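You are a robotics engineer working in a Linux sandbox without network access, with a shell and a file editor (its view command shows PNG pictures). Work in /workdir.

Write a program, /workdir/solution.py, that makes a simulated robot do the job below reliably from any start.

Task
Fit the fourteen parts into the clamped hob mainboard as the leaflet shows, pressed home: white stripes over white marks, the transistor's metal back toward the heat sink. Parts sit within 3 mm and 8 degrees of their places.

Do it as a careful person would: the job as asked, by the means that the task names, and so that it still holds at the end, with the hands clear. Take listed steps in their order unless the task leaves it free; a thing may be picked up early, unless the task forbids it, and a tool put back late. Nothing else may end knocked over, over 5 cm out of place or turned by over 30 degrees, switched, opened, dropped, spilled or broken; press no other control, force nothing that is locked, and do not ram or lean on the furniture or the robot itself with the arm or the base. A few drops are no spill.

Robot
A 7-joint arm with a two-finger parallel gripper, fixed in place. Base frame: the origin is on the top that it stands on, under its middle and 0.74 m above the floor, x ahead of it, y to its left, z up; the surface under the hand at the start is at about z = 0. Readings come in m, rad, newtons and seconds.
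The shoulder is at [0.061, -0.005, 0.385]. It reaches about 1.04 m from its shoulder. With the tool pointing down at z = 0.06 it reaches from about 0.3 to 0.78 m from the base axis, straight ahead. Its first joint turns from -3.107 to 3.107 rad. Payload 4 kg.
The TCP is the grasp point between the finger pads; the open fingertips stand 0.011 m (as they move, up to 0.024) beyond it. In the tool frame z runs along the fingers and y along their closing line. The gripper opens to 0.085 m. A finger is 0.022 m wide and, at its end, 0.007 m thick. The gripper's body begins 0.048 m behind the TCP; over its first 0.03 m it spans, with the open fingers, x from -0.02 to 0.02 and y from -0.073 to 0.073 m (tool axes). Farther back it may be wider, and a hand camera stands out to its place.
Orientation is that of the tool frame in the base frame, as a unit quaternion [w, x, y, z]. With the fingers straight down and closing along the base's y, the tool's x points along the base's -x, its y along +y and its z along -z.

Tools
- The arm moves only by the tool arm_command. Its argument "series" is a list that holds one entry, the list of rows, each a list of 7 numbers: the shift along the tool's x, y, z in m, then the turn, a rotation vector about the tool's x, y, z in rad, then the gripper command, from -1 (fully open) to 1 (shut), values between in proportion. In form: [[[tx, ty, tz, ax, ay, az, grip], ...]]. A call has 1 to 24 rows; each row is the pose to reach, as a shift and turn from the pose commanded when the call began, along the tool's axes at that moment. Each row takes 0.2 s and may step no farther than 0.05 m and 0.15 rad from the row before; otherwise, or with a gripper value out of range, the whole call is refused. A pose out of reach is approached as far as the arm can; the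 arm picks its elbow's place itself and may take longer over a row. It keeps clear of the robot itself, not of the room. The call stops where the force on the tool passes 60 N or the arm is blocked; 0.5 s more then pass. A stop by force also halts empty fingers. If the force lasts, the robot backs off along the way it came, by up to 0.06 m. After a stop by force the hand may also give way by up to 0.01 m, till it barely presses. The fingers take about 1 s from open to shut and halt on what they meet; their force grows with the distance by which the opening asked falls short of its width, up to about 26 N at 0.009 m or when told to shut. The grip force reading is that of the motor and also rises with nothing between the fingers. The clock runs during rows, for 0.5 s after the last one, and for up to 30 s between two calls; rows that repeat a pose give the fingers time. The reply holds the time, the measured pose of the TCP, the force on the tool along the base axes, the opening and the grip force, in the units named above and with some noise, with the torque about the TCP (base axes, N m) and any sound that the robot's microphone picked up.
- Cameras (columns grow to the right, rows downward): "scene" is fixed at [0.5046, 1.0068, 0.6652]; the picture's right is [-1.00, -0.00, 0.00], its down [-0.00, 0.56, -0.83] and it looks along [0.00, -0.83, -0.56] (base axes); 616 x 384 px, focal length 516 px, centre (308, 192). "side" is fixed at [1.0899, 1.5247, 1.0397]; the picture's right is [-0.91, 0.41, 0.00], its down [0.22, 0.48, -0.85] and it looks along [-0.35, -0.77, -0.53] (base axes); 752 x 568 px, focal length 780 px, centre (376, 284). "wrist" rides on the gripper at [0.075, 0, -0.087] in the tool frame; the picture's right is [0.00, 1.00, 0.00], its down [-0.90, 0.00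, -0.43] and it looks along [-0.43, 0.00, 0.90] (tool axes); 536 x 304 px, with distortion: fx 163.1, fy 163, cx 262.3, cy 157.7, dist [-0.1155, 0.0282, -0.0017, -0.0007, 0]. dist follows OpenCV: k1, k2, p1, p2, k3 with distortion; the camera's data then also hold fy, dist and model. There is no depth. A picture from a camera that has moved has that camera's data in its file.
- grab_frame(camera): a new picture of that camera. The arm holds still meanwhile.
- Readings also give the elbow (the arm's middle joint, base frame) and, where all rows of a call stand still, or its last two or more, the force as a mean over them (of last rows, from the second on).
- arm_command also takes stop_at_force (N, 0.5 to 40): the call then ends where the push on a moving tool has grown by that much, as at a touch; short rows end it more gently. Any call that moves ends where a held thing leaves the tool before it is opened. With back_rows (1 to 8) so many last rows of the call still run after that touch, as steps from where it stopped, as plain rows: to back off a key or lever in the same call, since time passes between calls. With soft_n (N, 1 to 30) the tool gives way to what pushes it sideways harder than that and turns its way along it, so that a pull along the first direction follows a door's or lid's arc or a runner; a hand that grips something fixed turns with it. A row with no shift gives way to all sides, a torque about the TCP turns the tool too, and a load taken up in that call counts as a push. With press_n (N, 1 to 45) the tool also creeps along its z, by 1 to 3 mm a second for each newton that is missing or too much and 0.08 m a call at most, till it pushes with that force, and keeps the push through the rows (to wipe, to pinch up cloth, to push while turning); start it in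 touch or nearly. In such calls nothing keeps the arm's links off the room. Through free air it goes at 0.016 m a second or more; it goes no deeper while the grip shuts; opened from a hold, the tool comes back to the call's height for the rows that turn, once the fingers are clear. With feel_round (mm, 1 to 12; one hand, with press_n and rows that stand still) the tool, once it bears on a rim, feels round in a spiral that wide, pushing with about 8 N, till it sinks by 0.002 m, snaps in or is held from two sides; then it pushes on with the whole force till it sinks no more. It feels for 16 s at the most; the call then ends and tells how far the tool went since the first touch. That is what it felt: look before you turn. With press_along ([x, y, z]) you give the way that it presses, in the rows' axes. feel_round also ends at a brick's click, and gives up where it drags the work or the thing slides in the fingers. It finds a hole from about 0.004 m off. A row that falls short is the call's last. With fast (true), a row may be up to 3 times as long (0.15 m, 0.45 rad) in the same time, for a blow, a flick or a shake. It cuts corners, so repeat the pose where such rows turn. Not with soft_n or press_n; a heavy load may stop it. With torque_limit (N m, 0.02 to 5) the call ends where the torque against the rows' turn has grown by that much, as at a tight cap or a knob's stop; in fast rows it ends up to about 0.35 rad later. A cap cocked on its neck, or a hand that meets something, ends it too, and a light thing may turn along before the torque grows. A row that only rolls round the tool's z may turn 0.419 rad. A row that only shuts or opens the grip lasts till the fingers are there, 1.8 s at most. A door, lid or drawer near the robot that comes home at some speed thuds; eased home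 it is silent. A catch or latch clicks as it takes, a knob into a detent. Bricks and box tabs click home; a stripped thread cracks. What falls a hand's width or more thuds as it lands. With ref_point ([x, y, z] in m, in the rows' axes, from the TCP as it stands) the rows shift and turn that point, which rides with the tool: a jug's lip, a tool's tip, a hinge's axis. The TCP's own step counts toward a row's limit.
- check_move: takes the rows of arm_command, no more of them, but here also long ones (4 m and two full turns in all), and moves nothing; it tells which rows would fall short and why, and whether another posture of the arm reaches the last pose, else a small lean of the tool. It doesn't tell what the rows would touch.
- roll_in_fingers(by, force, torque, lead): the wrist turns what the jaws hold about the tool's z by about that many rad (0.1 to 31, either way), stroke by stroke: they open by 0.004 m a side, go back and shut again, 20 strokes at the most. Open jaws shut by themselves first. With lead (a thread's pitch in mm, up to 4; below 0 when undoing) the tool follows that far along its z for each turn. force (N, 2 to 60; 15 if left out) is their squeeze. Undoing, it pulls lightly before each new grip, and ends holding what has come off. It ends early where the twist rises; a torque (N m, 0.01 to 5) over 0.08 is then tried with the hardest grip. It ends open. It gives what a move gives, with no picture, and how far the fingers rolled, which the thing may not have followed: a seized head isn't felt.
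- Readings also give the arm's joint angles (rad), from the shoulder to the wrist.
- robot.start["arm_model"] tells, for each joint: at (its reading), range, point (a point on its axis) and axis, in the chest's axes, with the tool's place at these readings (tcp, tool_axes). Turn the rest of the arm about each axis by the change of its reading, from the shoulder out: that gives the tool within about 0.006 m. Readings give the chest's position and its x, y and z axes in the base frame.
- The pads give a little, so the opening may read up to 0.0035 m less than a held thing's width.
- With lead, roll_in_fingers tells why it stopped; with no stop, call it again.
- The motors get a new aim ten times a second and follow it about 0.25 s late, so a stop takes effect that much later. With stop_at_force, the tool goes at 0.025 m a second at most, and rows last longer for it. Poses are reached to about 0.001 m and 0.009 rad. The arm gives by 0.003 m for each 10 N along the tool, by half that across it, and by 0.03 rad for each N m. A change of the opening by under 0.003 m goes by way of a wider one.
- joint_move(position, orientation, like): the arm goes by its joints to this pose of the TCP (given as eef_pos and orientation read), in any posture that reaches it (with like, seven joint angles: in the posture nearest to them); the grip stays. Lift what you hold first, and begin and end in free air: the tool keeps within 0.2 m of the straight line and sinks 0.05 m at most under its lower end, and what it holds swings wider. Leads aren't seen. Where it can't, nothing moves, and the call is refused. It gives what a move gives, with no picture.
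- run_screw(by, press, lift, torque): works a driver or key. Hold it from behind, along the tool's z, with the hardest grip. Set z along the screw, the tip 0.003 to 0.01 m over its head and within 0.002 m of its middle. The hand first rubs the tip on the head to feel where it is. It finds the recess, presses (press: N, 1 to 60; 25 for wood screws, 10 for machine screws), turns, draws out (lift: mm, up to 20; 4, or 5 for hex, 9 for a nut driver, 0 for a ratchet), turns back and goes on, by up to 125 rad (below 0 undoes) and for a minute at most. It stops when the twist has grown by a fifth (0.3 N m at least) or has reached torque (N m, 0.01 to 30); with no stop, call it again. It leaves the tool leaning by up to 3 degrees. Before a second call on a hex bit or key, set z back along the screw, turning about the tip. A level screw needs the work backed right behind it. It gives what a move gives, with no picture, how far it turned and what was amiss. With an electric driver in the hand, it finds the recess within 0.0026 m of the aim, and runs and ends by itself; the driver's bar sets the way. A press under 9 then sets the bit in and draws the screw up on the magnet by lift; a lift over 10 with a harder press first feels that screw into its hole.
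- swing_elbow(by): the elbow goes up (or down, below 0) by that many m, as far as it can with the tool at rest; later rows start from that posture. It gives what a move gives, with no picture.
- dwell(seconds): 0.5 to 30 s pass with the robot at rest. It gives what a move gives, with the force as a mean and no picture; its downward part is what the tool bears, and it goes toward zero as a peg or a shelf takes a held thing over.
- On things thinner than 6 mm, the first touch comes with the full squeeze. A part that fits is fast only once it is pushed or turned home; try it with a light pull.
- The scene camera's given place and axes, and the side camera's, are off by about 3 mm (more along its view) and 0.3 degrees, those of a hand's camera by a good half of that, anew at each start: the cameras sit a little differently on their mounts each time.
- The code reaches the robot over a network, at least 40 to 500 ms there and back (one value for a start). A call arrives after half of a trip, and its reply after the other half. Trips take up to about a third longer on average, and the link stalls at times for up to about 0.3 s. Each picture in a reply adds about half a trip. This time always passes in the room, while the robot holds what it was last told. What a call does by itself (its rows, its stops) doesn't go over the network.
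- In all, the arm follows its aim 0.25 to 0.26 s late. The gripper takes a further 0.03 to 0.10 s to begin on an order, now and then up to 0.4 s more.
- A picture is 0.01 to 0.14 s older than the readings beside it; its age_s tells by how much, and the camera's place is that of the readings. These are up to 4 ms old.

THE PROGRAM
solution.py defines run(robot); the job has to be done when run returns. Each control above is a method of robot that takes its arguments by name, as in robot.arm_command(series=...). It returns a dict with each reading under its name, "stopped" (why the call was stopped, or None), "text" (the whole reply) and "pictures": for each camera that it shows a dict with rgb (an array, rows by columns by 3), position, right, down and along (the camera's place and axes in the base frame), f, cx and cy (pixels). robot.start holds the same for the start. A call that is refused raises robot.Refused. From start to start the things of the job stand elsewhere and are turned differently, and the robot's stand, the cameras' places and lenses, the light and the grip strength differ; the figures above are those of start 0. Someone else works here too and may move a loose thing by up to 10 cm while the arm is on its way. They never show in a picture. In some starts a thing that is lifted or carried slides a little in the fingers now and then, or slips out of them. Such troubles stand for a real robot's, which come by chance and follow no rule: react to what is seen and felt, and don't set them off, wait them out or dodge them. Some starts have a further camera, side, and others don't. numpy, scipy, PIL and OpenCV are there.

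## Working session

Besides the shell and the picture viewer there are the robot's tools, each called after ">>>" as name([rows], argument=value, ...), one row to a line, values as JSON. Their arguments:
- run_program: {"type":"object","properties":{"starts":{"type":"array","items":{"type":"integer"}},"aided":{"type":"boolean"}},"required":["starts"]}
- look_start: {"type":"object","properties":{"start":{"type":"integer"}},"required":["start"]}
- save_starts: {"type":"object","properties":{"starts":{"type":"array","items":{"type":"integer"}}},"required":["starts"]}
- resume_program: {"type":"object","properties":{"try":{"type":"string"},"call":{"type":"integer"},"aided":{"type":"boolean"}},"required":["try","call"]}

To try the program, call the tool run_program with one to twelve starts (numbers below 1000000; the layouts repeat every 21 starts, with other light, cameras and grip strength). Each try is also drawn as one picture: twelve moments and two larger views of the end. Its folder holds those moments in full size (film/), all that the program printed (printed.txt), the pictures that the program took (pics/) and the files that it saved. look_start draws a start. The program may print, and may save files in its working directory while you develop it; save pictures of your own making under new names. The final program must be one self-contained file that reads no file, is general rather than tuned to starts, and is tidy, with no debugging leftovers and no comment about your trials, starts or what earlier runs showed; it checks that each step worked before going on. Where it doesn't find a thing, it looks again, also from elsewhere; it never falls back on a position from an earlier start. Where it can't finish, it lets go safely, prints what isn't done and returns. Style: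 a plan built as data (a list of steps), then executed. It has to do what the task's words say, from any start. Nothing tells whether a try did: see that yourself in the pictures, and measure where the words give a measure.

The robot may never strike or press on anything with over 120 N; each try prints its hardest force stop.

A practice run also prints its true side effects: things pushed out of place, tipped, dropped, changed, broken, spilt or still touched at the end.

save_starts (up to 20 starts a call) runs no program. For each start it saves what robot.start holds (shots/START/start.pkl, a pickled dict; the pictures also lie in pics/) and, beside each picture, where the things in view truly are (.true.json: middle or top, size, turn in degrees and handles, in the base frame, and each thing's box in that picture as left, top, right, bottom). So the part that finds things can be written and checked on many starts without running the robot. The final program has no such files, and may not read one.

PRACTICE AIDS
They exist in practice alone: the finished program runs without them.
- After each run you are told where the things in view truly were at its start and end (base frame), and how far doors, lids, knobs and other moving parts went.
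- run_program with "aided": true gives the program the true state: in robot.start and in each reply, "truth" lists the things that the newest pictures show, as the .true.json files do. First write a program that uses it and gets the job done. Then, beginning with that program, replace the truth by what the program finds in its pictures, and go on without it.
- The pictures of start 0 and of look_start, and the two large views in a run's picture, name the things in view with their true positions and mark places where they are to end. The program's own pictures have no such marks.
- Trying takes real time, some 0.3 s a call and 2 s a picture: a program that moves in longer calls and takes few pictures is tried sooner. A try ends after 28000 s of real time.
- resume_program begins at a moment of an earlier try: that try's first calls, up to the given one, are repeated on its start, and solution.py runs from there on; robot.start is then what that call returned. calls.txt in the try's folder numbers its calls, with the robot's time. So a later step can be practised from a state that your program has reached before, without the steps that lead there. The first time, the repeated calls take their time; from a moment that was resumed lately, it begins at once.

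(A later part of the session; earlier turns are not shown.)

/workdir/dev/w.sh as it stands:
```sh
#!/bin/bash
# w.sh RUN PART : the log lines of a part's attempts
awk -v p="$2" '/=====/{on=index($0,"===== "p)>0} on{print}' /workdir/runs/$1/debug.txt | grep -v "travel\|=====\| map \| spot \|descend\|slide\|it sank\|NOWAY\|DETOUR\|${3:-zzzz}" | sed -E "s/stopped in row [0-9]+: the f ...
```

>>> run_program(starts=[85,86,90,91,92,96,97,98,102,103,100,94], aided=true)

```text
start 85: the program ran to its end; ended at 2318 s after 948 calls; force stops 0; side effects: none; picture: runs/024_start85/film.png
truly, at the start (base frame, m): heat sink middle [0.689, -0.277, 0.019], turned -113.0 degrees; power transistor middle [0.597, -0.327, 0.022], turned 180.0 degrees; rectifier module middle [0.045, -0.224, 0.021], turned 179.0 degrees; ring choke middle [0.423, -0.259, 0.016], turned 90.0 degrees; black film capacitor middle [0.015, -0.319, 0.009], turned -71.0 degrees; control card middle [0.025, -0.273, 0.025], turned 179.0 degrees; grey film capacitor middle [0.558, -0.474, 0.01], turned 89.0 degrees; small transformer middle [0.328, -0.452, 0.014], turned 31.0 degrees; ceramic fuse middle [0.302, -0.344, 0.023], turned -111.0 degrees; yellow film capacitor middle [0.557, -0.198, 0.007], turned -16.0 degrees; white relay middle [0.075, -0.399, 0.008], turned -172.0 degrees; blue can capacitor middle [0.118, -0.386, 0.007], turned 24.0 degrees; purple can capacitor middle [0.359, -0.121, 0.006], turned -161.0 degrees; buzzer middle [0.14, -0.321, 0.01], turned 143.0 degrees; leaflet middle [0.28, -0.588, 0.133], turned 180.0 degrees; pink parts block middle [0.04, -0.223, 0.012], turned 179.0 degrees
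truly, at the end (base frame, m): heat sink middle [0.336, -0.374, 0.033], turned 0.0 degrees; power transistor middle [0.362, -0.355, 0.028], turned 180.0 degrees; rectifier module middle [0.316, -0.355, 0.027], turned 180.0 degrees; ring choke middle [0.256, -0.374, 0.036], turned 0.0 degrees; black film capacitor middle [0.2, -0.374, 0.031], turned 180.0 degrees; control card middle [0.338, -0.326, 0.031], turned 180.0 degrees; grey film capacitor middle [0.26, -0.332, 0.032], turned 180.0 degrees; small transformer middle [0.202, -0.332, 0.028], turned 180.0 degrees; ceramic fuse middle [0.363, -0.29, 0.027], turned 0.0 degrees; yellow film capacitor middle [0.314, -0.29, 0.029], turned 180.0 degrees; white relay middle [0.276, -0.29, 0.025], turned -180.0 degrees; blue can capacitor middle [0.244, -0.29, 0.03], turned 180.0 degrees; purple can capacitor middle [0.216, -0.29, 0.027], turned 180.0 degrees; buzzer middle [0.187, -0.29, 0.024], turned 180.0 degrees; pink parts block middle [0.04, -0.224, 0.012], turned 179.0 degrees; leaflet middle [0.28, -0.588, 0.133], turned 180.0 degrees
buzzer: the pins do not find their holes; trying again
buzzer: the pins do not find their holes; trying again
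buzzer: the pins do not find their holes; trying again
All fourteen parts are fitted.
cpu 156 wall 1301 calls 948

start 86: the program ran to its end; ended at 1566 s after 574 calls; force stops 0; side effects: none; picture: runs/024_start86/film.png
truly, at the start (base frame, m): heat sink middle [0.495, -0.086, 0.019], turned 102.0 degrees; power transistor middle [0.447, -0.277, 0.022], turned 180.0 degrees; rectifier module middle [-0.133, -0.235, 0.021], turned -164.0 degrees; ring choke middle [0.498, -0.417, 0.008], turned 132.0 degrees; black film capacitor middle [0.016, -0.418, 0.009], turned -46.0 degrees; control card middle [-0.139, -0.288, 0.025], turned -164.0 degrees; grey film capacitor middle [0.251, -0.156, 0.01], turned 10.0 degrees; small transformer middle [0.213, -0.398, 0.014], turned 175.0 degrees; ceramic fuse middle [0.097, -0.377, 0.003], turned 19.0 degrees; yellow film capacitor middle [0.541, -0.26, 0.007], turned 91.0 degrees; white relay middle [-0.041, -0.21, 0.02], turned -170.0 degrees; blue can capacitor middle [0.147, -0.11, 0.007], turned -176.0 degrees; purple can capacitor middle [0.332, -0.427, 0.006], turned -170.0 degrees; buzzer middle [-0.083, -0.384, 0.01], turned 137.0 degrees; leaflet middle [0.097, -0.548, 0.133], turned -180.0 degrees; pink parts block middle [0.385, -0.277, 0.007], turned 180.0 degrees
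truly, at the end (base frame, m): heat sink middle [0.186, -0.324, 0.034], turned 180.0 degrees; power transistor middle [0.212, -0.305, 0.028], turned 180.0 degrees; rectifier module middle [0.166, -0.305, 0.027], turned 180.0 degrees; ring choke middle [0.106, -0.324, 0.035], turned 180.0 degrees; black film capacitor middle [0.05, -0.324, 0.031], turned 180.0 degrees; control card middle [0.188, -0.276, 0.031], turned 180.0 degrees; grey film capacitor middle [0.11, -0.282, 0.033], turned 180.0 degrees; small transformer middle [0.052, -0.282, 0.028], turned 0.0 degrees; ceramic fuse middle [0.097, -0.377, 0.003], turned 19.0 degrees; yellow film capacitor middle [0.541, -0.26, 0.007], turned 91.0 degrees; white relay middle [-0.059, -0.211, 0.024], turned -110.0 degrees; blue can capacitor middle [0.147, -0.11, 0.007], turned -176.0 degrees; purple can capacitor middle [0.332, -0.427, 0.006], turned -170.0 degrees; buzzer middle [-0.083, -0.384, 0.01], turned 137.0 degrees; pink parts block middle [-0.141, -0.234, 0.012], turned -164.0 degrees; leaflet middle [0.097, -0.548, 0.133], turned -180.0 degrees
: it is not to be seen; trying again
fuse: it is not to be seen; trying again
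fuse: it is not to be seen; trying again
fuse: it is not to be seen; trying again
fuse: it is not to be seen; trying again
fuse: it is not to be seen; trying again
fuse: it is not to be seen; trying again
fuse: it is not to be seen; trying again
fuse: it is not to be seen; trying again
Not done: the fuse is not fitted
buzzer: it is not to be seen; trying again
buzzer: it is not to be seen; trying again
buzzer: it is not to be seen; trying again
buzzer: it is not to be seen; trying again
buzzer: it is not to be seen; trying again
buzzer: it is not to be seen; trying again
buzzer: it is not to be seen; trying again
buzzer: it is not to be seen; trying again
buzzer: it is not to be seen; trying again
buzzer: it is not to be seen; trying again
buzzer: it is not to be seen; trying again
buzzer: it is not to be seen; trying again
buzzer: it is not to be seen; trying again
buzzer: it is not to be seen; trying again
Not done: the buzzer is not fitted
purple can: it is not to be seen; trying again
purple can: it is not to be seen; trying again
purple can: it is not to be seen; trying again
purple can: it is not to be seen; trying again
purple can: it is not to be seen; trying again
purple can: it is not to be seen; trying again
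purple can: it is not to be seen; trying again
purple can: it is not to be seen; trying again
purple can: it is not to be seen; trying again
purple can: it is not to be seen; trying again
purple can: it is not to be seen; trying again
purple can: it is not to be seen; trying again
purple can: it is not to be seen; trying again
purple can: it is not to be seen; trying again
Not done: the purple can is not fitted
blue can: it is not to be seen; trying again
blue can: it is not to be seen; trying again
blue can: it is not to be seen; trying again
blue can: it is not to be seen; trying again
blue can: it is not to be seen; trying again
blue can: it is not to be seen; trying again
blue can: it is not to be seen; trying again
blue can: it is not to be seen; trying again
blue can: it is not to be seen; trying again
blue can: it is not to be seen; trying again
blue can: it is not to be seen; trying again
blue can: it is not to be seen; trying again
blue can: it is not to be seen; trying again
blue can: it is not to be seen; trying again
Not done: the blue can is not fitted
Not fitted: relay, yellow capacitor, fuse, buzzer, purple can, blue can
cpu 1298 wall 2171 calls 574

start 90: the program ran to its end; ended at 1408 s after 655 calls; force stops 0; side effects: none; picture: runs/024_start90/film.png
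truly, at the start (base frame, m): heat sink middle [0.501, -0.447, 0.019], turned 15.0 degrees; power transistor middle [0.556, -0.332, 0.022], turned 179.0 degrees; rectifier module middle [-0.049, -0.239, 0.021], turned -164.0 degrees; ring choke middle [0.359, -0.245, 0.022], turned 23.0 degrees; black film capacitor middle [-0.037, -0.508, 0.009], turned 83.0 degrees; control card middle [-0.054, -0.293, 0.025], turned -164.0 degrees; grey film capacitor middle [0.325, -0.157, 0.01], turned -161.0 degrees; small transformer middle [0.489, -0.069, 0.014], turned 108.0 degrees; ceramic fuse middle [-0.061, -0.418, 0.003], turned -36.0 degrees; yellow film capacitor middle [0.418, -0.447, 0.007], turned 52.0 degrees; white relay middle [0.18, -0.456, 0.008], turned -97.0 degrees; blue can capacitor middle [-0.22, -0.313, 0.007], turned 151.0 degrees; purple can capacitor middle [0.433, -0.161, 0.006], turned 82.0 degrees; buzzer middle [0.024, -0.434, 0.01], turned -14.0 degrees; leaflet middle [0.23, -0.588, 0.133], turned 180.0 degrees; pink parts block middle [0.494, -0.331, 0.007], turned 179.0 degrees
truly, at the end (base frame, m): heat sink middle [0.286, -0.375, 0.034], turned 180.0 degrees; power transistor middle [0.312, -0.355, 0.028], turned -180.0 degrees; rectifier module middle [0.266, -0.355, 0.028], turned 180.0 degrees; ring choke middle [0.206, -0.374, 0.035], turned 0.0 degrees; black film capacitor middle [0.15, -0.374, 0.031], turned 0.0 degrees; control card middle [0.288, -0.326, 0.031], turned 180.0 degrees; grey film capacitor middle [0.21, -0.332, 0.033], turned 0.0 degrees; small transformer middle [0.152, -0.332, 0.028], turned 0.0 degrees; ceramic fuse middle [0.311, -0.29, 0.027], turned 180.0 degrees; yellow film capacitor middle [0.264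, -0.29, 0.028], turned 180.0 degrees; white relay middle [0.226, -0.29, 0.025], turned 180.0 degrees; blue can capacitor middle [0.193, -0.29, 0.03], turned 180.0 degrees; purple can capacitor middle [0.166, -0.29, 0.027], turned 180.0 degrees; buzzer middle [0.137, -0.29, 0.024], turned 0.0 degrees; pink parts block middle [-0.054, -0.241, 0.012], turned -164.0 degrees; leaflet middle [0.23, -0.588, 0.133], turned 180.0 degrees
All fourteen parts are fitted.
cpu 136 wall 939 calls 655

start 91: the program ran to its end; ended at 2143 s after 822 calls; force stops 0; side effects: none; picture: runs/024_start91/film.png
truly, at the start (base frame, m): heat sink middle [0.46, -0.337, 0.014], turned -175.0 degrees; power transistor middle [0.497, -0.227, 0.022], turned 180.0 degrees; rectifier module middle [-0.049, -0.208, 0.021], turned 178.0 degrees; ring choke middle [0.51, -0.447, 0.008], turned -163.0 degrees; black film capacitor middle [-0.23, -0.315, 0.009], turned 84.0 degrees; control card middle [-0.071, -0.257, 0.025], turned 178.0 degrees; grey film capacitor middle [0.25, -0.132, 0.01], turned 98.0 degrees; small transformer middle [0.328, -0.266, 0.015], turned 80.0 degrees; yellow film capacitor middle [0.297, -0.043, 0.007], turned 121.0 degrees; white relay middle [0.093, -0.369, 0.008], turned 126.0 degrees; blue can capacitor middle [-0.088, -0.466, 0.007], turned 115.0 degrees; purple can capacitor middle [0.31, -0.345, 0.006], turned -16.0 degrees; buzzer middle [-0.026, -0.317, 0.01], turned -37.0 degrees; leaflet middle [0.191, -0.497, 0.133], turned -180.0 degrees; pink parts block middle [0.435, -0.227, 0.007], turned 180.0 degrees
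truly, at the end (base frame, m): heat sink middle [0.236, -0.274, 0.033], turned 0.0 degrees; power transistor middle [0.262, -0.255, 0.029], turned -180.0 degrees; rectifier module middle [0.216, -0.255, 0.027], turned 180.0 degrees; ring choke middle [0.156, -0.274, 0.035], turned -180.0 degrees; black film capacitor middle [0.1, -0.274, 0.031], turned 180.0 degrees; control card middle [0.238, -0.226, 0.031], turned 180.0 degrees; grey film capacitor middle [0.16, -0.232, 0.033], turned 0.0 degrees; small transformer middle [0.102, -0.232, 0.028], turned -180.0 degrees; ceramic fuse middle [0.262, -0.19, 0.027], turned 0.0 degrees; yellow film capacitor middle [0.214, -0.19, 0.028], turned -180.0 degrees; white relay middle [0.176, -0.19, 0.025], turned 0.0 degrees; blue can capacitor middle [0.144, -0.19, 0.029], turned -180.0 degrees; purple can capacitor middle [0.116, -0.19, 0.027], turned -180.0 degrees; buzzer middle [0.087, -0.19, 0.024], turned 0.0 degrees; pink parts block middle [-0.055, -0.208, 0.012], turned 178.0 degrees; leaflet middle [0.191, -0.497, 0.133], turned -180.0 degrees
All fourteen parts are fitted.
cpu 181 wall 1263 calls 822

start 92: the program ran to its end; ended at 1712 s after 807 calls; force stops 0; side effects: none; picture: runs/024_start92/film.png
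truly, at the start (base frame, m): heat sink middle [0.6, 0.414, 0.019], turned -48.0 degrees; power transistor middle [0.722, 0.29, 0.022], turned -135.0 degrees; rectifier module middle [0.26, -0.06, 0.021], turned -133.0 degrees; ring choke middle [0.373, 0.295, 0.008], turned 91.0 degrees; black film capacitor middle [0.368, 0.191, 0.009], turned -81.0 degrees; control card middle [0.283, -0.109, 0.025], turned -133.0 degrees; grey film capacitor middle [0.873, 0.301, 0.01], turned 102.0 degrees; small transformer middle [0.819, 0.274, 0.01], turned 122.0 degrees; ceramic fuse middle [0.305, -0.283, 0.003], turned -84.0 degrees; yellow film capacitor middle [0.358, 0.132, 0.007], turned 78.0 degrees; white relay middle [0.367, -0.18, 0.008], turned -18.0 degrees; blue can capacitor middle [0.557, 0.025, 0.007], turned 81.0 degrees; purple can capacitor middle [0.494, 0.36, 0.006], turned -138.0 degrees; buzzer middle [0.298, -0.22, 0.01], turned 3.0 degrees
truly, at the end (base frame, m): heat sink middle [0.537, 0.079, 0.033], turned -135.0 degrees; power transistor middle [0.542, 0.111, 0.028], turned -135.0 degrees; rectifier module middle [0.51, 0.079, 0.027], turned -135.0 degrees; ring choke middle [0.482, 0.023, 0.036], turned 45.0 degrees; black film capacitor middle [0.441, -0.017, 0.031], turned -135.0 degrees; control card middle [0.505, 0.114, 0.031], turned -135.0 degrees; grey film capacitor middle [0.454, 0.055, 0.032], turned -135.0 degrees; small transformer middle [0.413, 0.014, 0.028], turned -135.0 degrees; ceramic fuse middle [0.497, 0.158, 0.027], turned -135.0 degrees; yellow film capacitor middle [0.463, 0.123, 0.028], turned 45.0 degrees; white relay middle [0.436, 0.096, 0.025], turned 45.0 degrees; blue can capacitor middle [0.413, 0.074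, 0.03], turned -135.0 degrees; purple can capacitor middle [0.393, 0.054, 0.028], turned -135.0 degrees; buzzer middle [0.373, 0.033, 0.024], turned 45.0 degrees; pink parts block middle [0.255, -0.065, 0.012], turned -133.0 degrees; leaflet middle [0.699, -0.044, 0.133], turned -137.0 degrees
heat sink: the fingers met something; trying again
All fourteen parts are fitted.
cpu 137 wall 1077 calls 807

start 96: the program ran to its end; ended at 1708 s after 739 calls; force stops 0; side effects: none; picture: runs/024_start96/film.png
truly, at the start (base frame, m): heat sink middle [0.547, -0.07, 0.019], turned -128.0 degrees; power transistor middle [0.597, -0.327, 0.022], turned 180.0 degrees; rectifier module middle [-0.017, -0.287, 0.021], turned -163.0 degrees; ring choke middle [0.379, -0.451, 0.008], turned 69.0 degrees; black film capacitor middle [0.038, -0.562, 0.009], turned 23.0 degrees; control card middle [-0.021, -0.34, 0.025], turned -163.0 degrees; grey film capacitor middle [0.661, -0.388, 0.01], turned 80.0 degrees; small transformer middle [0.553, -0.452, 0.014], turned -70.0 degrees; ceramic fuse middle [0.041, -0.469, 0.003], turned -175.0 degrees; yellow film capacitor middle [0.251, -0.427, 0.007], turned 54.0 degrees; white relay middle [0.104, -0.37, 0.008], turned 113.0 degrees; blue can capacitor middle [0.33, -0.234, 0.007], turned -156.0 degrees; purple can capacitor middle [0.449, -0.176, 0.006], turned -75.0 degrees; buzzer middle [0.138, -0.469, 0.01], turned 180.0 degrees; pink parts block middle [0.535, -0.327, 0.007], turned 180.0 degrees; leaflet middle [0.305, -0.595, 0.133], turned -179.0 degrees
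truly, at the end (base frame, m): heat sink middle [0.336, -0.374, 0.033], turned 0.0 degrees; power transistor middle [0.362, -0.355, 0.028], turned -180.0 degrees; rectifier module middle [0.316, -0.355, 0.027], turned -180.0 degrees; ring choke middle [0.256, -0.374, 0.035], turned -180.0 degrees; black film capacitor middle [0.2, -0.374, 0.031], turned 180.0 degrees; control card middle [0.338, -0.326, 0.031], turned 180.0 degrees; grey film capacitor middle [0.26, -0.332, 0.033], turned 180.0 degrees; small transformer middle [0.202, -0.332, 0.028], turned 180.0 degrees; ceramic fuse middle [0.362, -0.29, 0.027], turned 0.0 degrees; yellow film capacitor middle [0.314, -0.29, 0.028], turned -180.0 degrees; white relay middle [0.276, -0.29, 0.026], turned 0.0 degrees; blue can capacitor middle [0.244, -0.29, 0.03], turned 180.0 degrees; purple can capacitor middle [0.216, -0.29, 0.027], turned -180.0 degrees; buzzer middle [0.187, -0.29, 0.024], turned 180.0 degrees; pink parts block middle [-0.021, -0.287, 0.012], turned -163.0 degrees; leaflet middle [0.305, -0.595, 0.133], turned -179.0 degrees
blue can: the fingers did not shut on it as they should; trying again
blue can: the fingers did not shut on it as they should; trying again
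All fourteen parts are fitted.
cpu 149 wall 1070 calls 739

start 97: the program ran to its end; ended at 1592 s after 652 calls; force stops 0; side effects: none; picture: runs/024_start97/film.png
truly, at the start (base frame, m): heat sink middle [0.386, 0.126, 0.019], turned 75.0 degrees; power transistor middle [0.689, 0.226, 0.022], turned -135.0 degrees; rectifier module middle [0.25, -0.108, 0.021], turned -163.0 degrees; ring choke middle [0.748, 0.251, 0.008], turned -90.0 degrees; black film capacitor middle [0.541, -0.083, 0.009], turned -153.0 degrees; control card middle [0.246, -0.161, 0.025], turned -163.0 degrees; grey film capacitor middle [0.498, 0.273, 0.01], turned -28.0 degrees; small transformer middle [0.619, -0.041, 0.014], turned 122.0 degrees; ceramic fuse middle [0.416, -0.061, 0.023], turned -119.0 degrees; yellow film capacitor middle [0.691, 0.031, 0.007], turned -138.0 degrees; white relay middle [0.359, -0.232, 0.008], turned 101.0 degrees; blue can capacitor middle [0.414, -0.196, 0.007], turned 67.0 degrees; purple can capacitor middle [0.713, 0.072, 0.006], turned -152.0 degrees; buzzer middle [0.138, -0.187, 0.008], turned 110.0 degrees
truly, at the end (base frame, m): heat sink middle [0.538, 0.009, 0.033], turned 45.0 degrees; power transistor middle [0.542, 0.041, 0.029], turned -135.0 degrees; rectifier module middle [0.51, 0.008, 0.027], turned -135.0 degrees; ring choke middle [0.481, -0.048, 0.036], turned 45.0 degrees; black film capacitor middle [0.441, -0.088, 0.031], turned 45.0 degrees; control card middle [0.505, 0.044, 0.031], turned -135.0 degrees; grey film capacitor middle [0.454, -0.015, 0.032], turned 45.0 degrees; small transformer middle [0.413, -0.056, 0.028], turned 45.0 degrees; ceramic fuse middle [0.496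, 0.086, 0.027], turned 45.0 degrees; yellow film capacitor middle [0.462, 0.052, 0.028], turned -135.0 degrees; white relay middle [0.435, 0.025, 0.026], turned -135.0 degrees; blue can capacitor middle [0.413, 0.003, 0.03], turned -135.0 degrees; purple can capacitor middle [0.393, -0.017, 0.027], turned -135.0 degrees; buzzer middle [0.372, -0.038, 0.024], turned 45.0 degrees; pink parts block middle [0.246, -0.108, 0.012], turned -163.0 degrees; leaflet middle [0.641, -0.205, 0.133], turned -135.0 degrees
All fourteen parts are fitted.
cpu 123 wall 956 calls 652

start 98: the program ran to its end; ended at 1680 s after 724 calls; force stops 0; side effects: none; picture: runs/024_start98/film.png
truly, at the start (base frame, m): heat sink middle [0.449, -0.476, 0.019], turned 58.0 degrees; power transistor middle [0.476, -0.288, 0.022], turned 176.0 degrees; rectifier module middle [-0.094, -0.213, 0.021], turned 179.0 degrees; ring choke middle [0.361, -0.122, 0.008], turned -15.0 degrees; black film capacitor middle [-0.199, -0.435, 0.009], turned -171.0 degrees; control card middle [-0.114, -0.263, 0.025], turned 179.0 degrees; grey film capacitor middle [0.604, -0.225, 0.01], turned 5.0 degrees; small transformer middle [0.173, -0.372, 0.014], turned -133.0 degrees; ceramic fuse middle [-0.137, -0.231, 0.017], turned -40.0 degrees; yellow film capacitor middle [0.277, -0.161, 0.007], turned -147.0 degrees; white relay middle [0.118, -0.389, 0.008], turned 176.0 degrees; blue can capacitor middle [0.02, -0.367, 0.007], turned 22.0 degrees; purple can capacitor middle [0.467, -0.132, 0.006], turned 179.0 degrees; buzzer middle [0.004, -0.338, 0.01], turned -35.0 degrees; pink parts block middle [0.414, -0.284, 0.007], turned 176.0 degrees
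truly, at the end (base frame, m): heat sink middle [0.236, -0.324, 0.033], turned 0.0 degrees; power transistor middle [0.262, -0.305, 0.028], turned 180.0 degrees; rectifier module middle [0.216, -0.305, 0.027], turned 180.0 degrees; ring choke middle [0.156, -0.324, 0.036], turned 180.0 degrees; black film capacitor middle [0.1, -0.324, 0.031], turned 0.0 degrees; control card middle [0.238, -0.276, 0.032], turned 180.0 degrees; grey film capacitor middle [0.16, -0.282, 0.032], turned 0.0 degrees; small transformer middle [0.102, -0.282, 0.028], turned 180.0 degrees; ceramic fuse middle [0.262, -0.24, 0.027], turned 0.0 degrees; yellow film capacitor middle [0.214, -0.24, 0.028], turned 180.0 degrees; white relay middle [0.176, -0.24, 0.025], turned 180.0 degrees; blue can capacitor middle [0.144, -0.24, 0.03], turned 180.0 degrees; purple can capacitor middle [0.116, -0.24, 0.027], turned 180.0 degrees; buzzer middle [0.087, -0.24, 0.024], turned 180.0 degrees; pink parts block middle [0.416, -0.284, 0.007], turned 176.0 degrees; pink parts block middle [-0.099, -0.214, 0.012], turned 179.0 degrees
ring choke: the pins do not find their holes; trying again
All fourteen parts are fitted.
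cpu 145 wall 1061 calls 724

start 102: the program ran to its end; ended at 1891 s after 780 calls; force stops 0; side effects: none; picture: runs/024_start102/film.png
truly, at the start (base frame, m): heat sink middle [0.653, -0.304, 0.019], turned -163.0 degrees; power transistor middle [0.585, -0.186, 0.022], turned -154.0 degrees; rectifier module middle [0.047, -0.215, 0.021], turned -178.0 degrees; ring choke middle [0.444, -0.141, 0.008], turned -147.0 degrees; black film capacitor middle [-0.168, -0.214, 0.009], turned 129.0 degrees; control card middle [0.029, -0.265, 0.025], turned -178.0 degrees; grey film capacitor middle [0.637, -0.149, 0.01], turned -86.0 degrees; small transformer middle [0.535, -0.469, 0.014], turned 142.0 degrees; ceramic fuse middle [0.262, -0.397, 0.003], turned -76.0 degrees; yellow film capacitor middle [0.387, -0.403, 0.007], turned 79.0 degrees; white relay middle [0.046, -0.413, 0.008], turned -134.0 degrees; blue can capacitor middle [-0.041, -0.419, 0.007], turned -154.0 degrees; purple can capacitor middle [0.518, -0.381, 0.006], turned -51.0 degrees; buzzer middle [-0.063, -0.373, 0.01], turned 19.0 degrees; leaflet middle [0.287, -0.541, 0.133], turned -179.0 degrees; pink parts block middle [0.042, -0.215, 0.012], turned -178.0 degrees
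truly, at the end (base frame, m): heat sink middle [0.336, -0.324, 0.033], turned 0.0 degrees; power transistor middle [0.362, -0.305, 0.028], turned 180.0 degrees; rectifier module middle [0.316, -0.305, 0.027], turned 180.0 degrees; ring choke middle [0.256, -0.324, 0.035], turned 180.0 degrees; black film capacitor middle [0.2, -0.324, 0.032], turned 0.0 degrees; control card middle [0.338, -0.276, 0.031], turned 180.0 degrees; grey film capacitor middle [0.26, -0.282, 0.032], turned 0.0 degrees; small transformer middle [0.202, -0.282, 0.028], turned 0.0 degrees; ceramic fuse middle [0.363, -0.24, 0.027], turned 0.0 degrees; yellow film capacitor middle [0.314, -0.24, 0.028], turned 180.0 degrees; white relay middle [0.276, -0.24, 0.026], turned 0.0 degrees; blue can capacitor middle [0.243, -0.241, 0.03], turned 180.0 degrees; purple can capacitor middle [0.216, -0.24, 0.028], turned -180.0 degrees; buzzer middle [0.187, -0.24, 0.024], turned 0.0 degrees; pink parts block middle [0.042, -0.215, 0.012], turned -178.0 degrees; leaflet middle [0.287, -0.542, 0.133], turned -179.0 degrees
transistor: it slipped out of the fingers; trying again
purple can: it slipped out of the fingers; trying again
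All fourteen parts are fitted.
cpu 164 wall 1147 calls 780

start 103: the program ran to its end; ended at 3474 s after 1501 calls; force stops 0; side effects: none; picture: runs/024_start103/film.png
truly, at the start (base frame, m): heat sink middle [0.357, 0.758, 0.019], turned -177.0 degrees; power transistor middle [0.296, 0.688, 0.022], turned -86.0 degrees; rectifier module middle [0.23, 0.124, 0.021], turned -59.0 degrees; ring choke middle [0.165, 0.509, 0.008], turned -109.0 degrees; black film capacitor middle [0.401, 0.299, 0.009], turned 16.0 degrees; control card middle [0.284, 0.133, 0.025], turned -59.0 degrees; grey film capacitor middle [0.208, 0.647, 0.01], turned 174.0 degrees; small transformer middle [0.374, 0.502, 0.011], turned -163.0 degrees; ceramic fuse middle [0.298, 0.377, 0.023], turned -36.0 degrees; yellow film capacitor middle [0.406, 0.401, 0.007], turned -128.0 degrees; white relay middle [0.398, 0.155, 0.008], turned -95.0 degrees; blue can capacitor middle [0.428, 0.268, 0.007], turned -56.0 degrees; purple can capacitor middle [0.411, 0.579, 0.006], turned 130.0 degrees; buzzer middle [0.413, 0.047, 0.01], turned -151.0 degrees; leaflet middle [0.545, 0.382, 0.133], turned -90.0 degrees; pink parts block middle [0.233, 0.12, 0.012], turned -59.0 degrees
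truly, at the end (base frame, m): heat sink middle [0.324, 0.436, 0.033], turned -90.0 degrees; power transistor middle [0.305, 0.462, 0.029], turned -90.0 degrees; rectifier module middle [0.305, 0.416, 0.027], turned -90.0 degrees; ring choke middle [0.324, 0.356, 0.036], turned 90.0 degrees; black film capacitor middle [0.324, 0.3, 0.031], turned -90.0 degrees; control card middle [0.276, 0.438, 0.031], turned -90.0 degrees; grey film capacitor middle [0.282, 0.36, 0.033], turned 90.0 degrees; small transformer middle [0.282, 0.303, 0.028], turned 90.0 degrees; ceramic fuse middle [0.24, 0.464, 0.027], turned -90.0 degrees; yellow film capacitor middle [0.24, 0.414, 0.028], turned 90.0 degrees; white relay middle [0.24, 0.376, 0.025], turned 90.0 degrees; blue can capacitor middle [0.24, 0.343, 0.03], turned -90.0 degrees; purple can capacitor middle [0.24, 0.316, 0.029], turned -90.0 degrees; buzzer middle [0.074, 0.447, 0.008], turned 22.0 degrees; pink parts block middle [0.301, 0.627, 0.007], turned -86.0 degrees; pink parts block middle [0.234, 0.119, 0.012], turned -59.0 degrees
d their holes; trying again
buzzer: the pins do not find their holes; trying again
buzzer: the pins do not find their holes; trying again
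buzzer: the pins do not find their holes; trying again
buzzer: the pins do not find their holes; trying again
buzzer: the pins do not find their holes; trying again
buzzer: the pins do not find their holes; trying again
buzzer: the pins do not find their holes; trying again
Not done: the buzzer is not fitted
buzzer: it slipped out of the fingers; trying again
buzzer: the fingers did not shut on it as they should; trying again
buzzer: it is not where it seemed to be; trying again
Traceback (most recent call last):
  File "solution.py", line 2282, in run
    try: _run(Rec(robot))
         ~~~~^^^^^^^^^^^^
  File "solution.py", line 2269, in run
    action(*arguments)
    ~~~~~~^^^^^^^^^^^^
  File "solution.py", line 2246, in fit
    self.advance(part)
    ~~~~~~~~~~~~^^^^^^
  File "solution.py", line 2229, in advance
    if (unsure or not moves or moves[0].score < 6) and self.set_aside(part, blind):
                                                       ~~~~~~~~~~~~~~^^^^^^^^^^^^^
  File "solution.py", line 2201, in set_aside
    self.transfer(part, move, self.set_down)
    ~~~~~~~~~~~~~^^^^^^^^^^^^^^^^^^^^^^^^^^^
  File "solution.py", line 2148, in transfer
    held = self.pick(part, move)
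  File "solution.py", line 1977, in pick
    self.descend(goal, tips, (3, 0))
    ~~~~~~~~~~~~^^^^^^^^^^^^^^^^^^^^
  File "solution.py", line 1799, in descend
    if not self.arm.steer(shifted(goal, Z * height * MM), point, step=4 * MM, stop_at_force=force):
           ~~~~~~~~~~~~~~^^^^^^^^^^^^^^^^^^^^^^^^^^^^^^^^^^^^^^^^^^^^^^^^^^^^^^^^^^^^^^^^^^^^^^^^^
  File "solution.py", line 539, in steer
    return self.move(shifted(aim, self.miss(T, point)), **options)
           ~~~~~~~~~^^^^^^^^^^^^^^^^^^^^^^^^^^^^^^^^^^^^^^^^^^^^^^
  File "solution.py", line 494, in move
    return self.follow(line(self.aim, T, step) + [T] * rest, **options)
           ~~~~~~~~~~~^^^^^^^^^^^^^^^^^^^^^^^^^^^^^^^^^^^^^^^^^^^^^^^^^
  File "solution.py", line 480, in follow
    self.read(self.robot.arm_command(series=[self.rows(batch, grips[i:i + 22])], **options))
              ~~~~~~~~~~~~~~~~~~~~~~^^^^^^^^^^^^^^^^^^^^^^^^^^^^^^^^^^^^^^^^^^^^^^^^^^^^^^^
  File "solution.py", line 121, in f
    if len(LOG)>1500: raise KeyboardInterrupt('watchdog')
                      ^^^^^^^^^^^^^^^^^^^^^^^^^^^^^^^^^^^
KeyboardInterrupt: watchdog
cpu 290 wall 1816 calls 1501

start 100: the program ran to its end; ended at 1930 s after 819 calls; force stops 0; side effects: none; picture: runs/024_start100/film.png
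truly, at the start (base frame, m): heat sink middle [0.468, 0.488, 0.019], turned 88.0 degrees; power transistor middle [0.644, 0.389, 0.022], turned -131.0 degrees; rectifier module middle [0.241, -0.013, 0.021], turned -134.0 degrees; ring choke middle [0.488, 0.289, 0.008], turned 56.0 degrees; black film capacitor middle [0.133, -0.215, 0.009], turned -108.0 degrees; control card middle [0.263, -0.062, 0.025], turned -134.0 degrees; grey film capacitor middle [0.755, 0.19, 0.01], turned 159.0 degrees; small transformer middle [0.521, 0.416, 0.014], turned -4.0 degrees; yellow film capacitor middle [0.312, 0.361, 0.007], turned 153.0 degrees; white relay middle [0.206, -0.14, 0.008], turned 132.0 degrees; blue can capacitor middle [0.333, -0.084, 0.007], turned -88.0 degrees; purple can capacitor middle [0.361, 0.232, 0.006], turned -166.0 degrees; buzzer middle [0.47, 0.066, 0.01], turned -18.0 degrees
truly, at the end (base frame, m): heat sink middle [0.467, 0.15, 0.034], turned -135.0 degrees; power transistor middle [0.472, 0.182, 0.028], turned -135.0 degrees; rectifier module middle [0.439, 0.149, 0.027], turned -135.0 degrees; ring choke middle [0.41, 0.093, 0.035], turned 45.0 degrees; black film capacitor middle [0.371, 0.054, 0.032], turned 45.0 degrees; control card middle [0.434, 0.185, 0.031], turned -135.0 degrees; grey film capacitor middle [0.383, 0.126, 0.032], turned 45.0 degrees; small transformer middle [0.342, 0.085, 0.028], turned -135.0 degrees; ceramic fuse middle [0.426, 0.228, 0.027], turned -135.0 degrees; yellow film capacitor middle [0.392, 0.194, 0.029], turned 45.0 degrees; white relay middle [0.365, 0.167, 0.025], turned 45.0 degrees; blue can capacitor middle [0.342, 0.144, 0.03], turned -135.0 degrees; purple can capacitor middle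 [0.322, 0.124, 0.028], turned -135.0 degrees; buzzer middle [0.302, 0.104, 0.024], turned 45.0 degrees; pink parts block middle [0.238, -0.018, 0.012], turned -134.0 degrees; leaflet middle [0.598, -0.009, 0.133], turned -134.0 degrees
buzzer: the fingers met something; trying again
All fourteen parts are fitted.
cpu 176 wall 1179 calls 819

start 94: the program ran to its end; ended at 1701 s after 729 calls; force stops 0; side effects: none; picture: runs/024_start94/film.png
truly, at the start (base frame, m): heat sink middle [0.648, 0.248, 0.023], turned -5.0 degrees; power transistor middle [0.794, 0.301, 0.022], turned -119.0 degrees; rectifier module middle [0.289, -0.072, 0.021], turned -144.0 degrees; ring choke middle [0.438, 0.268, 0.008], turned -66.0 degrees; black film capacitor middle [0.532, -0.07, 0.014], turned 62.0 degrees; control card middle [0.303, -0.124, 0.025], turned -144.0 degrees; grey film capacitor middle [0.648, 0.024, 0.014], turned 127.0 degrees; small transformer middle [0.434, 0.153, 0.014], turned 33.0 degrees; ceramic fuse middle [0.369, -0.276, 0.003], turned -137.0 degrees; yellow film capacitor middle [0.628, -0.005, 0.007], turned -138.0 degrees; white relay middle [0.6, -0.234, 0.008], turned 116.0 degrees; blue can capacitor middle [0.457, -0.121, 0.007], turned 176.0 degrees; purple can capacitor middle [0.576, 0.395, 0.006], turned 88.0 degrees; buzzer middle [0.468, -0.149, 0.01], turned 128.0 degrees
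truly, at the end (base frame, m): heat sink middle [0.608, 0.079, 0.033], turned -135.0 degrees; power transistor middle [0.613, 0.111, 0.028], turned -135.0 degrees; rectifier module middle [0.581, 0.079, 0.027], turned -135.0 degrees; ring choke middle [0.552, 0.023, 0.035], turned 45.0 degrees; black film capacitor middle [0.512, -0.017, 0.031], turned 45.0 degrees; control card middle [0.575, 0.115, 0.031], turned -135.0 degrees; grey film capacitor middle [0.525, 0.055, 0.032], turned 45.0 degrees; small transformer middle [0.484, 0.014, 0.028], turned -135.0 degrees; ceramic fuse middle [0.568, 0.158, 0.027], turned 45.0 degrees; yellow film capacitor middle [0.533, 0.123, 0.028], turned 45.0 degrees; white relay middle [0.506, 0.096, 0.025], turned 45.0 degrees; blue can capacitor middle [0.484, 0.074, 0.031], turned -135.0 degrees; purple can capacitor middle [0.464, 0.054, 0.028], turned -135.0 degrees; buzzer middle [0.444, 0.034, 0.024], turned -135.0 degrees; pink parts block middle [0.285, -0.075, 0.012], turned -144.0 degrees; leaflet middle [0.776, -0.063, 0.133], turned -134.0 degrees
ring choke: it slipped out of the fingers; trying again
All fourteen parts are fitted.
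cpu 133 wall 1032 calls 729
```

```bash
cd /workdir && dev/w.sh 024_start103 buzzer "hover\|NO VIEW\|pressed\| down \|shut" | head -48; echo; dev/w.sh 024_start85 buzzer "hover\|NO VIEW\|pressed\| down \|shut" | head -36
```

```text
#559 inspect 3 (0.4,0.44,0.005,False,at [333.4,132.2,13] up [0,0,1] yaw 120,ERR [-0.1,0.7,0] dyaw 181 tilt 0/0)
#564 inspect 5 (0.43,0.39,0.001,False,at [333.6,131.4,13] up [0,0,1] yaw 121,ERR [-0.9,0.5,0] dyaw 181 tilt 0/0)
#564 move set_down 5.7 2.3 0.016 0.004 [[-1,0,0],[0,0.8,-0.6]] at [195,105,8] up [0,-1,0] yaw 90
#587 inspect 3 (0.44,0.42,0.013,False,at [195,107.7,7.9] up [-0.81,0.58,0] yaw -91,ERR [1.9,0.2,-0.1] dyaw -1 tilt 89/90)
#587 move plug_in 7.3 1.2 0.016 0.004 [[-0.6,-0.8,0],[0.5,-0.4,-0.8]] at [93,-42,27] up [0,0,1] yaw 0
#598 inhand [-0. -0.5 -0.9] dyaw 54 tilt 1 toolz [-0. 0.6 -0.8] match 0.500
#601 touch [ 0.8 -0.6 6.3] True
#627 inhand [-0.2 -0.2 -0.3] dyaw 54 tilt 1 toolz [ 0. 0.6 -0.8] match 0.468
#634 !! the pins do not find their holes 
#641 inspect 3 (0.44,0.45,0.013,False,at [194.4,108.9,7.9] up [-0.15,-0.99,0] yaw 87,ERR [1,-0.2,-0.1] dyaw 178 tilt 89/90)
#641 move plug_in 7.8 1.2 0.016 0.004 [[1,-0.2,0],[0.1,0.6,-0.8]] at [93,-42,27] up [0,0,1] yaw 180
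#652 inhand [ 0.1 -0.7 -0.5] dyaw -8 tilt 0 toolz [ 0. 0.6 -0.8] match 0.543
#655 touch [ 0.2 -0.7 6.3] True
#681 inhand [ 0.7 0.2 -0.7] dyaw -9 tilt 2 toolz [-0. 0.6 -0.8] match 0.514
#687 !! the pins do not find their holes 
#694 inspect 3 (0.44,0.48,0.016,False,at [194.6,111.2,7.9] up [-0.12,0.99,0] yaw -94,ERR [1.2,0.6,-0.1] dyaw -1 tilt 89/90)
#694 move set_down 7.6 3.5 0.016 0.004 [[-1,-0.1,0],[0.1,-1,0]] at [-15,-135,7.9] up [-0.12,0.99,0] yaw -52
#715 inspect 3 (0.42,0.42,0.022,False,at [-15.2,-132.5,8] up [-0.89,0.47,0] yaw -53,ERR [1.4,0.9,0] dyaw -1 tilt 89/90)
#715 move plug_in 7.3 1.2 0.016 0.004 [[-0.5,-0.9,0],[0.6,-0.3,-0.8]] at [93,-42,27] up [0,0,1] yaw 0
#727 inhand [0.1 0.3 0.5] dyaw 62 tilt 0 toolz [-0. 0.6 -0.8] match 0.416
#730 touch [ 0.5 -0.1 5.8] True
#759 inhand [-0. 0.3 0.1] dyaw 62 tilt 2 toolz [-0. 0.6 -0.8] match 0.205
#765 !! the pins do not find their holes 
#772 inspect 3 (0.44,0.43,0.001,False,at [-16,-131.7,8] up [-0.74,0.67,0] yaw -57,ERR [1,0.7,0] dyaw -3 tilt 89/90)
#778 inspect 5 (0.47,0.46,0.031,False,at [-15.5,-132.2,8] up [0.1,1,0] yaw -60,ERR [0.4,0.1,0] dyaw -6 tilt 89/90)
#778 move plug_in 7.8 1.2 0.016 0.004 [[-1,0.1,0],[-0.1,-0.6,-0.8]] at [93,-42,27] up [0,0,1] yaw 0
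#790 inhand [ 0.4 -0.5 -0.1] dyaw -6 tilt 5 toolz [-0. 0.6 -0.8] match 0.629
#793 touch [ 0.2 -0.6 5.8] True
#818 inhand [ 1.2 0.6 -0.1] dyaw -6 tilt 5 toolz [-0. 0.6 -0.8] match 0.635
#824 !! the pins do not find their holes 
#858 errors []
#858 SURVEY 2016.2 11 [] 129
#866 inspect 3 (0.43,0.44,0.007,False,at [-17,-130.4,7.9] up [0.86,-0.51,0] yaw 122,ERR [1.3,0.6,-0.1] dyaw 177 tilt 89/90)
#871 inspect 5 (0.46,0.47,0.034,False,at [-16.5,-131.2,7.9] up [0.22,0.98,0] yaw -63,ERR [0.2,0,-0.1] dyaw -7 tilt 89/90)
#871 move set_down 7.7 3.5 0.016 0.004 [[-1,0.2,0],[-0.2,-1,0]] at [-15,-135,7.9] up [0.22,0.98,0] yaw -42
#891 inspect 3 (0.43,0.42,0.006,False,at [-15,-132.6,8] up [-0.68,0.73,0] yaw -45,ERR [0.5,0,0] dyaw -2 tilt 89/90)
#896 inspect 5 (0.45,0.46,0.068,False,at [-14.4,-133.3,7.9] up [0.16,0.99,0] yaw -47,ERR [-0.2,-0.7,-0.1] dyaw -5 tilt 89/90)
#896 move plug_in 7.8 1.2 0.016 0.004 [[-1,0.2,0],[-0.1,-0.6,-0.8]] at [93,-42,27] up [0,0,1] yaw 0
#908 inhand [ 0.3 -0.5 0.8] dyaw -9 tilt 4 toolz [ 0. 0.6 -0.8] match 0.585
#911 touch [ 0.4 -1. 5.4] True
#932 inhand [ 0.4 -0.7 0.9] dyaw -9 tilt 3 toolz [ 0. 0.6 -0.8] match 0.608
#938 !! the pins do not find their holes 
#945 inspect 3 (0.43,0.42,0.017,False,at [-15.7,-132.3,8] up [0.74,-0.68,0] yaw 131,ERR [0.7,0.6,0] dyaw 176 tilt 89/90)
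#945 move plug_in 7.4 1.2 0.016 0.004 [[0.7,0.7,0],[-0.5,0.4,-0.8]] at [93,-42,27] up [0,0,1] yaw 180
#958 inhand [-0.3 0.4 0.5] dyaw 48 tilt 1 toolz [-0. 0.6 -0.8] match 0.548
#961 touch [-0.1 0.3 5.7] True
#990 inhand [0.2 0. 0.2] dyaw 47 tilt 1 toolz [-0. 0.6 -0.8] match 0.570
#996 !! the pins do not find their holes 

#518 inspect 3 (0.34,0.56,0,False,at [140,-10.8,13] up [0,0,1] yaw -108,ERR [0,-0.2,0] dyaw -71 tilt 0/0)
#523 inspect 5 (0.38,0.55,0,False,at [140.1,-10.3,13] up [0,0,1] yaw -178,ERR [-0.2,-0.7,0] dyaw 218 tilt 0/0)
#523 move set_down 5.1 1.6 0.016 0.004 [[-0.5,0.9,0],[0.7,0.4,-0.6]] at [255,45,7.9] up [-0.87,-0.5,0] yaw 60
#546 inspect 3 (0.5,0.56,0.068,False,at [253.3,42.4,8] up [-0.35,-0.93,0] yaw 58,ERR [-0.1,-0.4,0] dyaw 178 tilt 89/90)
#546 move plug_in 7.6 1.2 0.016 0.004 [[0.9,-0.4,0],[0.2,0.6,-0.8]] at [93,-42,27] up [0,0,1] yaw 180
#559 inhand [-0.2 -0.2 0.3] dyaw -21 tilt 1 toolz [ 0. 0.6 -0.8] match 0.645
#562 touch [-0.1 -0.9 6. ] True
#588 inhand [ 0.4 -0.7 -0.7] dyaw -21 tilt 4 toolz [-0. 0.6 -0.8] match 0.641
#594 !! the pins do not find their holes 
#602 inspect 3 (0.48,0.51,0.005,False,at [254.3,42.4,8] up [0.06,1,0] yaw -124,ERR [-1,-0.3,0] dyaw -3 tilt 89/90)
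#609 inspect 5 (0.51,0.54,0.003,False,at [254.4,42.9,8] up [-0.66,0.75,0] yaw -119,ERR [-1.2,-1,0] dyaw 1 tilt 89/90)
#609 move plug_in 7.4 1.2 0.016 0.004 [[-0.8,-0.7,0],[0.4,-0.5,-0.8]] at [93,-42,27] up [0,0,1] yaw 0
#620 inhand [-0.5 0.1 -0. ] dyaw 42 tilt 2 toolz [ 0. 0.6 -0.8] match 0.586
#623 touch [ 0.7 -0.9 5.3] True
#661 inhand [-0.9 -1.1 1.3] dyaw 42 tilt 6 toolz [ 0. 0.6 -0.8] match 0.599
#669 !! the pins do not find their holes 
#677 inspect 3 (0.48,0.52,0.006,False,at [254.8,44.4,8] up [0.71,-0.7,0] yaw 59,ERR [-0.6,-0.5,0] dyaw 181 tilt 89/90)
#684 inspect 5 (0.5,0.55,0.011,False,at [254.7,44.7,8] up [-0.76,0.65,0] yaw -121,ERR [-0.5,-0.8,0] dyaw 0 tilt 89/90)
#684 move set_down 6.2 3.5 0.016 0.004 [[-0.6,-0.8,0],[0.8,-0.6,0]] at [255,75,8] up [-0.76,0.65,0] yaw -100
#704 inspect 3 (0.55,0.54,0.006,False,at [255.4,75.1,8] up [0.71,-0.7,0] yaw 82,ERR [-0.7,-1.3,0] dyaw 182 tilt 89/90)
#709 inspect 5 (0.52,0.56,0.012,False,at [255.3,74.9,8] up [-0.45,0.89,0] yaw -100,ERR [-0.5,-0.9,0] dyaw 0 tilt 89/90)
#709 move plug_in 7.3 1.2 0.016 0.004 [[-0.9,-0.4,0],[0.3,-0.6,-0.8]] at [93,-42,27] up [0,0,1] yaw 0
#721 inhand [ 0.1 -0.4 0.4] dyaw 26 tilt 0 toolz [-0. 0.6 -0.8] match 0.655
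#724 touch [-0.7 -1.8 5.7] True
#750 inhand [0. 0.3 0.3] dyaw 26 tilt 3 toolz [-0. 0.6 -0.8] match 0.657
#756 !! the pins do not find their holes 
#763 inspect 3 (0.54,0.53,0.009,False,at [255.1,75.8,8] up [-0.7,0.71,0] yaw -98,ERR [-0.3,-0.9,0] dyaw 1 tilt 89/90)
#763 move set_down 4.9 3.4 0.020 0.004 [[0,0,-1],[1,-0.3,0]] at [255,75,8] up [-1,0,0] yaw 30
#787 inspect 3 (0.5,0.56,0.044,False,at [254.9,75.6,8] up [-0.71,0.7,0] yaw 119,ERR [0.5,0.2,0] dyaw -2 tilt 89/90)
#787 move plug_in 7.4 1.2 0.016 0.004 [[-0.7,-0.7,0],[0.5,-0.5,-0.8]] at [93,-42,27] up [0,0,1] yaw 0
#800 inhand [ 0.1 0.2 -0.5] dyaw 2 tilt 0 toolz [-0. 0.6 -0.8] match 0.586
#803 touch [ 0.4 -0.1 8. ] True
#822 top touch [-0.1 0.6 5.2] True 0
#823 top press 10 [-0.2 0.4 -0.3] [0.24 0.06 6.43] True
```

```bash
cd /workdir && awk '/===== relay/{on=1} on{print}' runs/024_start86/debug.txt | cut -c1-200 | uniq | head -40
```

```text
#506 ===== relay 1343.9
#506 travel 0 23 False False 0.12 [-1.12  0.78  0.17  2.09 -0.39  0.57  0.03] [-2.19  0.78  0.    2.37  0.   -0.01  2.59]
#510 travel 0 5 False False 0.075 [-2.19  0.79  0.01  2.37  0.74 -0.02  1.84] [-2.76  0.85 -0.47  2.24  0.63  0.45  2.16]
#512 travel 0 41 False False 0.147 [-2.75  0.86 -0.46  2.22  0.61  0.44  2.19] [-1.82  0.97  0.    2.13  0.24  0.64  0.02]
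#516 inspect relay 3 (0.48, 0.58, 0.067, True, 'at [171.0, -72.6, 22.7] up [0.13, 0.1, 0.99] yaw -171', 'ERR [0.5, 1.5, -0.3] dyaw 178 tilt 9/0')
#516 travel 0 24 False False 0.145 [-1.73  0.97  0.12  2.13  0.08  0.62  0.19] [-2.59  0.85 -0.47  2.41  1.05  0.23  1.33]
#524 tipping {'name': 'white relay', 'centre': [-0.043, -0.208, 0.021], 'size': [0.019, 0.016, 0.022], 'yaw': -171.0, 'tilt': 7, 'foot_top_z': [0.009, 0.033]} [0.05, 0.0, 0.03]
#525 tipping {'name': 'white relay', 'centre': [-0.044, -0.208, 0.021], 'size': [0.019, 0.016, 0.022], 'yaw': -171.0, 'tilt': 14, 'foot_top_z': [0.008, 0.034]} [0.06, 0.04, 0.05]
#526 tipping {'name': 'white relay', 'centre': [-0.045, -0.208, 0.022], 'size': [0.019, 0.016, 0.022], 'yaw': -171.0, 'tilt': 19, 'foot_top_z': [0.008, 0.035]} [0.01, 0.1, 0.06]
#527 tipping {'name': 'white relay', 'centre': [-0.046, -0.209, 0.022], 'size': [0.019, 0.016, 0.022], 'yaw': -171.0, 'tilt': 23, 'foot_top_z': [0.008, 0.036]} [0.02, 0.13, 0.1]
#532 travel 0 12 False False 0.093 [-3.    1.24 -0.74  1.9   0.39  0.93  2.22] [-2.6   0.85 -0.47  2.4   1.02  0.23  1.37]
#538 tipping {'name': 'white relay', 'centre': [-0.047, -0.21, 0.023], 'size': [0.019, 0.016, 0.022], 'yaw': -171.0, 'tilt': 28, 'foot_top_z': [0.008, 0.037]} [0.07, 0.18, 0.08]
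#539 tipping {'name': 'white relay', 'centre': [-0.048, -0.21, 0.023], 'size': [0.019, 0.016, 0.022], 'yaw': -171.0, 'tilt': 33, 'foot_top_z': [0.009, 0.038]} [-0.02, 0.2, 0.12]
#540 tipping {'name': 'white relay', 'centre': [-0.049, -0.21, 0.023], 'size': [0.019, 0.016, 0.022], 'yaw': -171.0, 'tilt': 37, 'foot_top_z': [0.009, 0.038]} [0.0, 0.14, 0.09]
#541 tipping {'name': 'white relay', 'centre': [-0.05, -0.21, 0.024], 'size': [0.019, 0.016, 0.022], 'yaw': -171.0, 'tilt': 42, 'foot_top_z': [0.009, 0.038]} [-0.03, 0.13, 0.1]
#544 travel 0.6 14 False False 0.078 [-3.06  1.29 -0.82  1.89  0.48  0.98  2.14] [-2.6   0.86 -0.47  2.39  1.02  0.23  1.38]
#551 tipping {'name': 'white relay', 'centre': [-0.052, -0.21, 0.024], 'size': [0.019, 0.016, 0.022], 'yaw': -171.0, 'tilt': 46, 'foot_top_z': [0.01, 0.039]} [0.01, 0.12, 0.05]
#552 tipping {'name': 'white relay', 'centre': [-0.052, -0.21, 0.025], 'size': [0.019, 0.016, 0.022], 'yaw': -171.0, 'tilt': 53, 'foot_top_z': [0.01, 0.039]} [0.01, -0.13, -0.05]
#553 tipping {'name': 'white relay', 'centre': [-0.054, -0.21, 0.025], 'size': [0.019, 0.016, 0.022], 'yaw': -171.0, 'tilt': 61, 'foot_top_z': [0.011, 0.038]} [0.02, 0.0, 0.0]
#554 tipping {'name': 'white relay', 'centre': [-0.056, -0.21, 0.025], 'size': [0.019, 0.016, 0.022], 'yaw': -171.0, 'tilt': 69, 'foot_top_z': [0.012, 0.037]} [0.03, -0.08, 0.0]
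#559 travel 0.6 14 False False 0.078 [-3.07  1.31 -0.83  1.89  0.5   0.98  2.13] [-2.61  0.86 -0.47  2.39  1.    0.24  1.4 ]
#566 tipping {'name': 'white relay', 'centre': [-0.061, -0.212, 0.025], 'size': [0.019, 0.016, 0.022], 'yaw': 11.0, 'tilt': 98, 'foot_top_z': [0.014, 0.036]} [-0.04, 0.07, 0.07]
#567 tipping {'name': 'white relay', 'centre': [-0.063, -0.212, 0.026], 'size': [0.019, 0.016, 0.022], 'yaw': 10.0, 'tilt': 106, 'foot_top_z': [0.014, 0.038]} [-0.01, 0.04, -0.01]
#568 tipping {'name': 'white relay', 'centre': [-0.064, -0.212, 0.027], 'size': [0.019, 0.016, 0.022], 'yaw': 9.0, 'tilt': 114, 'foot_top_z': [0.014, 0.04]} [-0.02, -0.01, -0.03]
#569 tipping {'name': 'white relay', 'centre': [-0.066, -0.213, 0.028], 'size': [0.019, 0.016, 0.022], 'yaw': 9.0, 'tilt': 122, 'foot_top_z': [0.014, 0.042]} [0.0, -0.01, 0.03]
#573 ===== relay 1533.6
#573 NOWAY 9
#573 REGROUP
#573 NOWAY 3
#573 NO TRAVEL [-0.0578 -0.2115  0.0245] [0.  0.  1.8] None
#573 NOWAY 7
#573 REGROUP
#573 NOWAY 3
#573 NO TRAVEL [-0.0578 -0.2115  0.0245] [-0.967  -0.2546  0.8   ] None
#573 NOWAY 9
#573 REGROUP
#573 NOWAY 3
#573 NO TRAVEL [-0.0578 -0.2115  0.0245] [0.967  0.2546 0.8   ] None
#573 inspect relay 0 None
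#573 TROUBLE it is not where it seemed to be 
```

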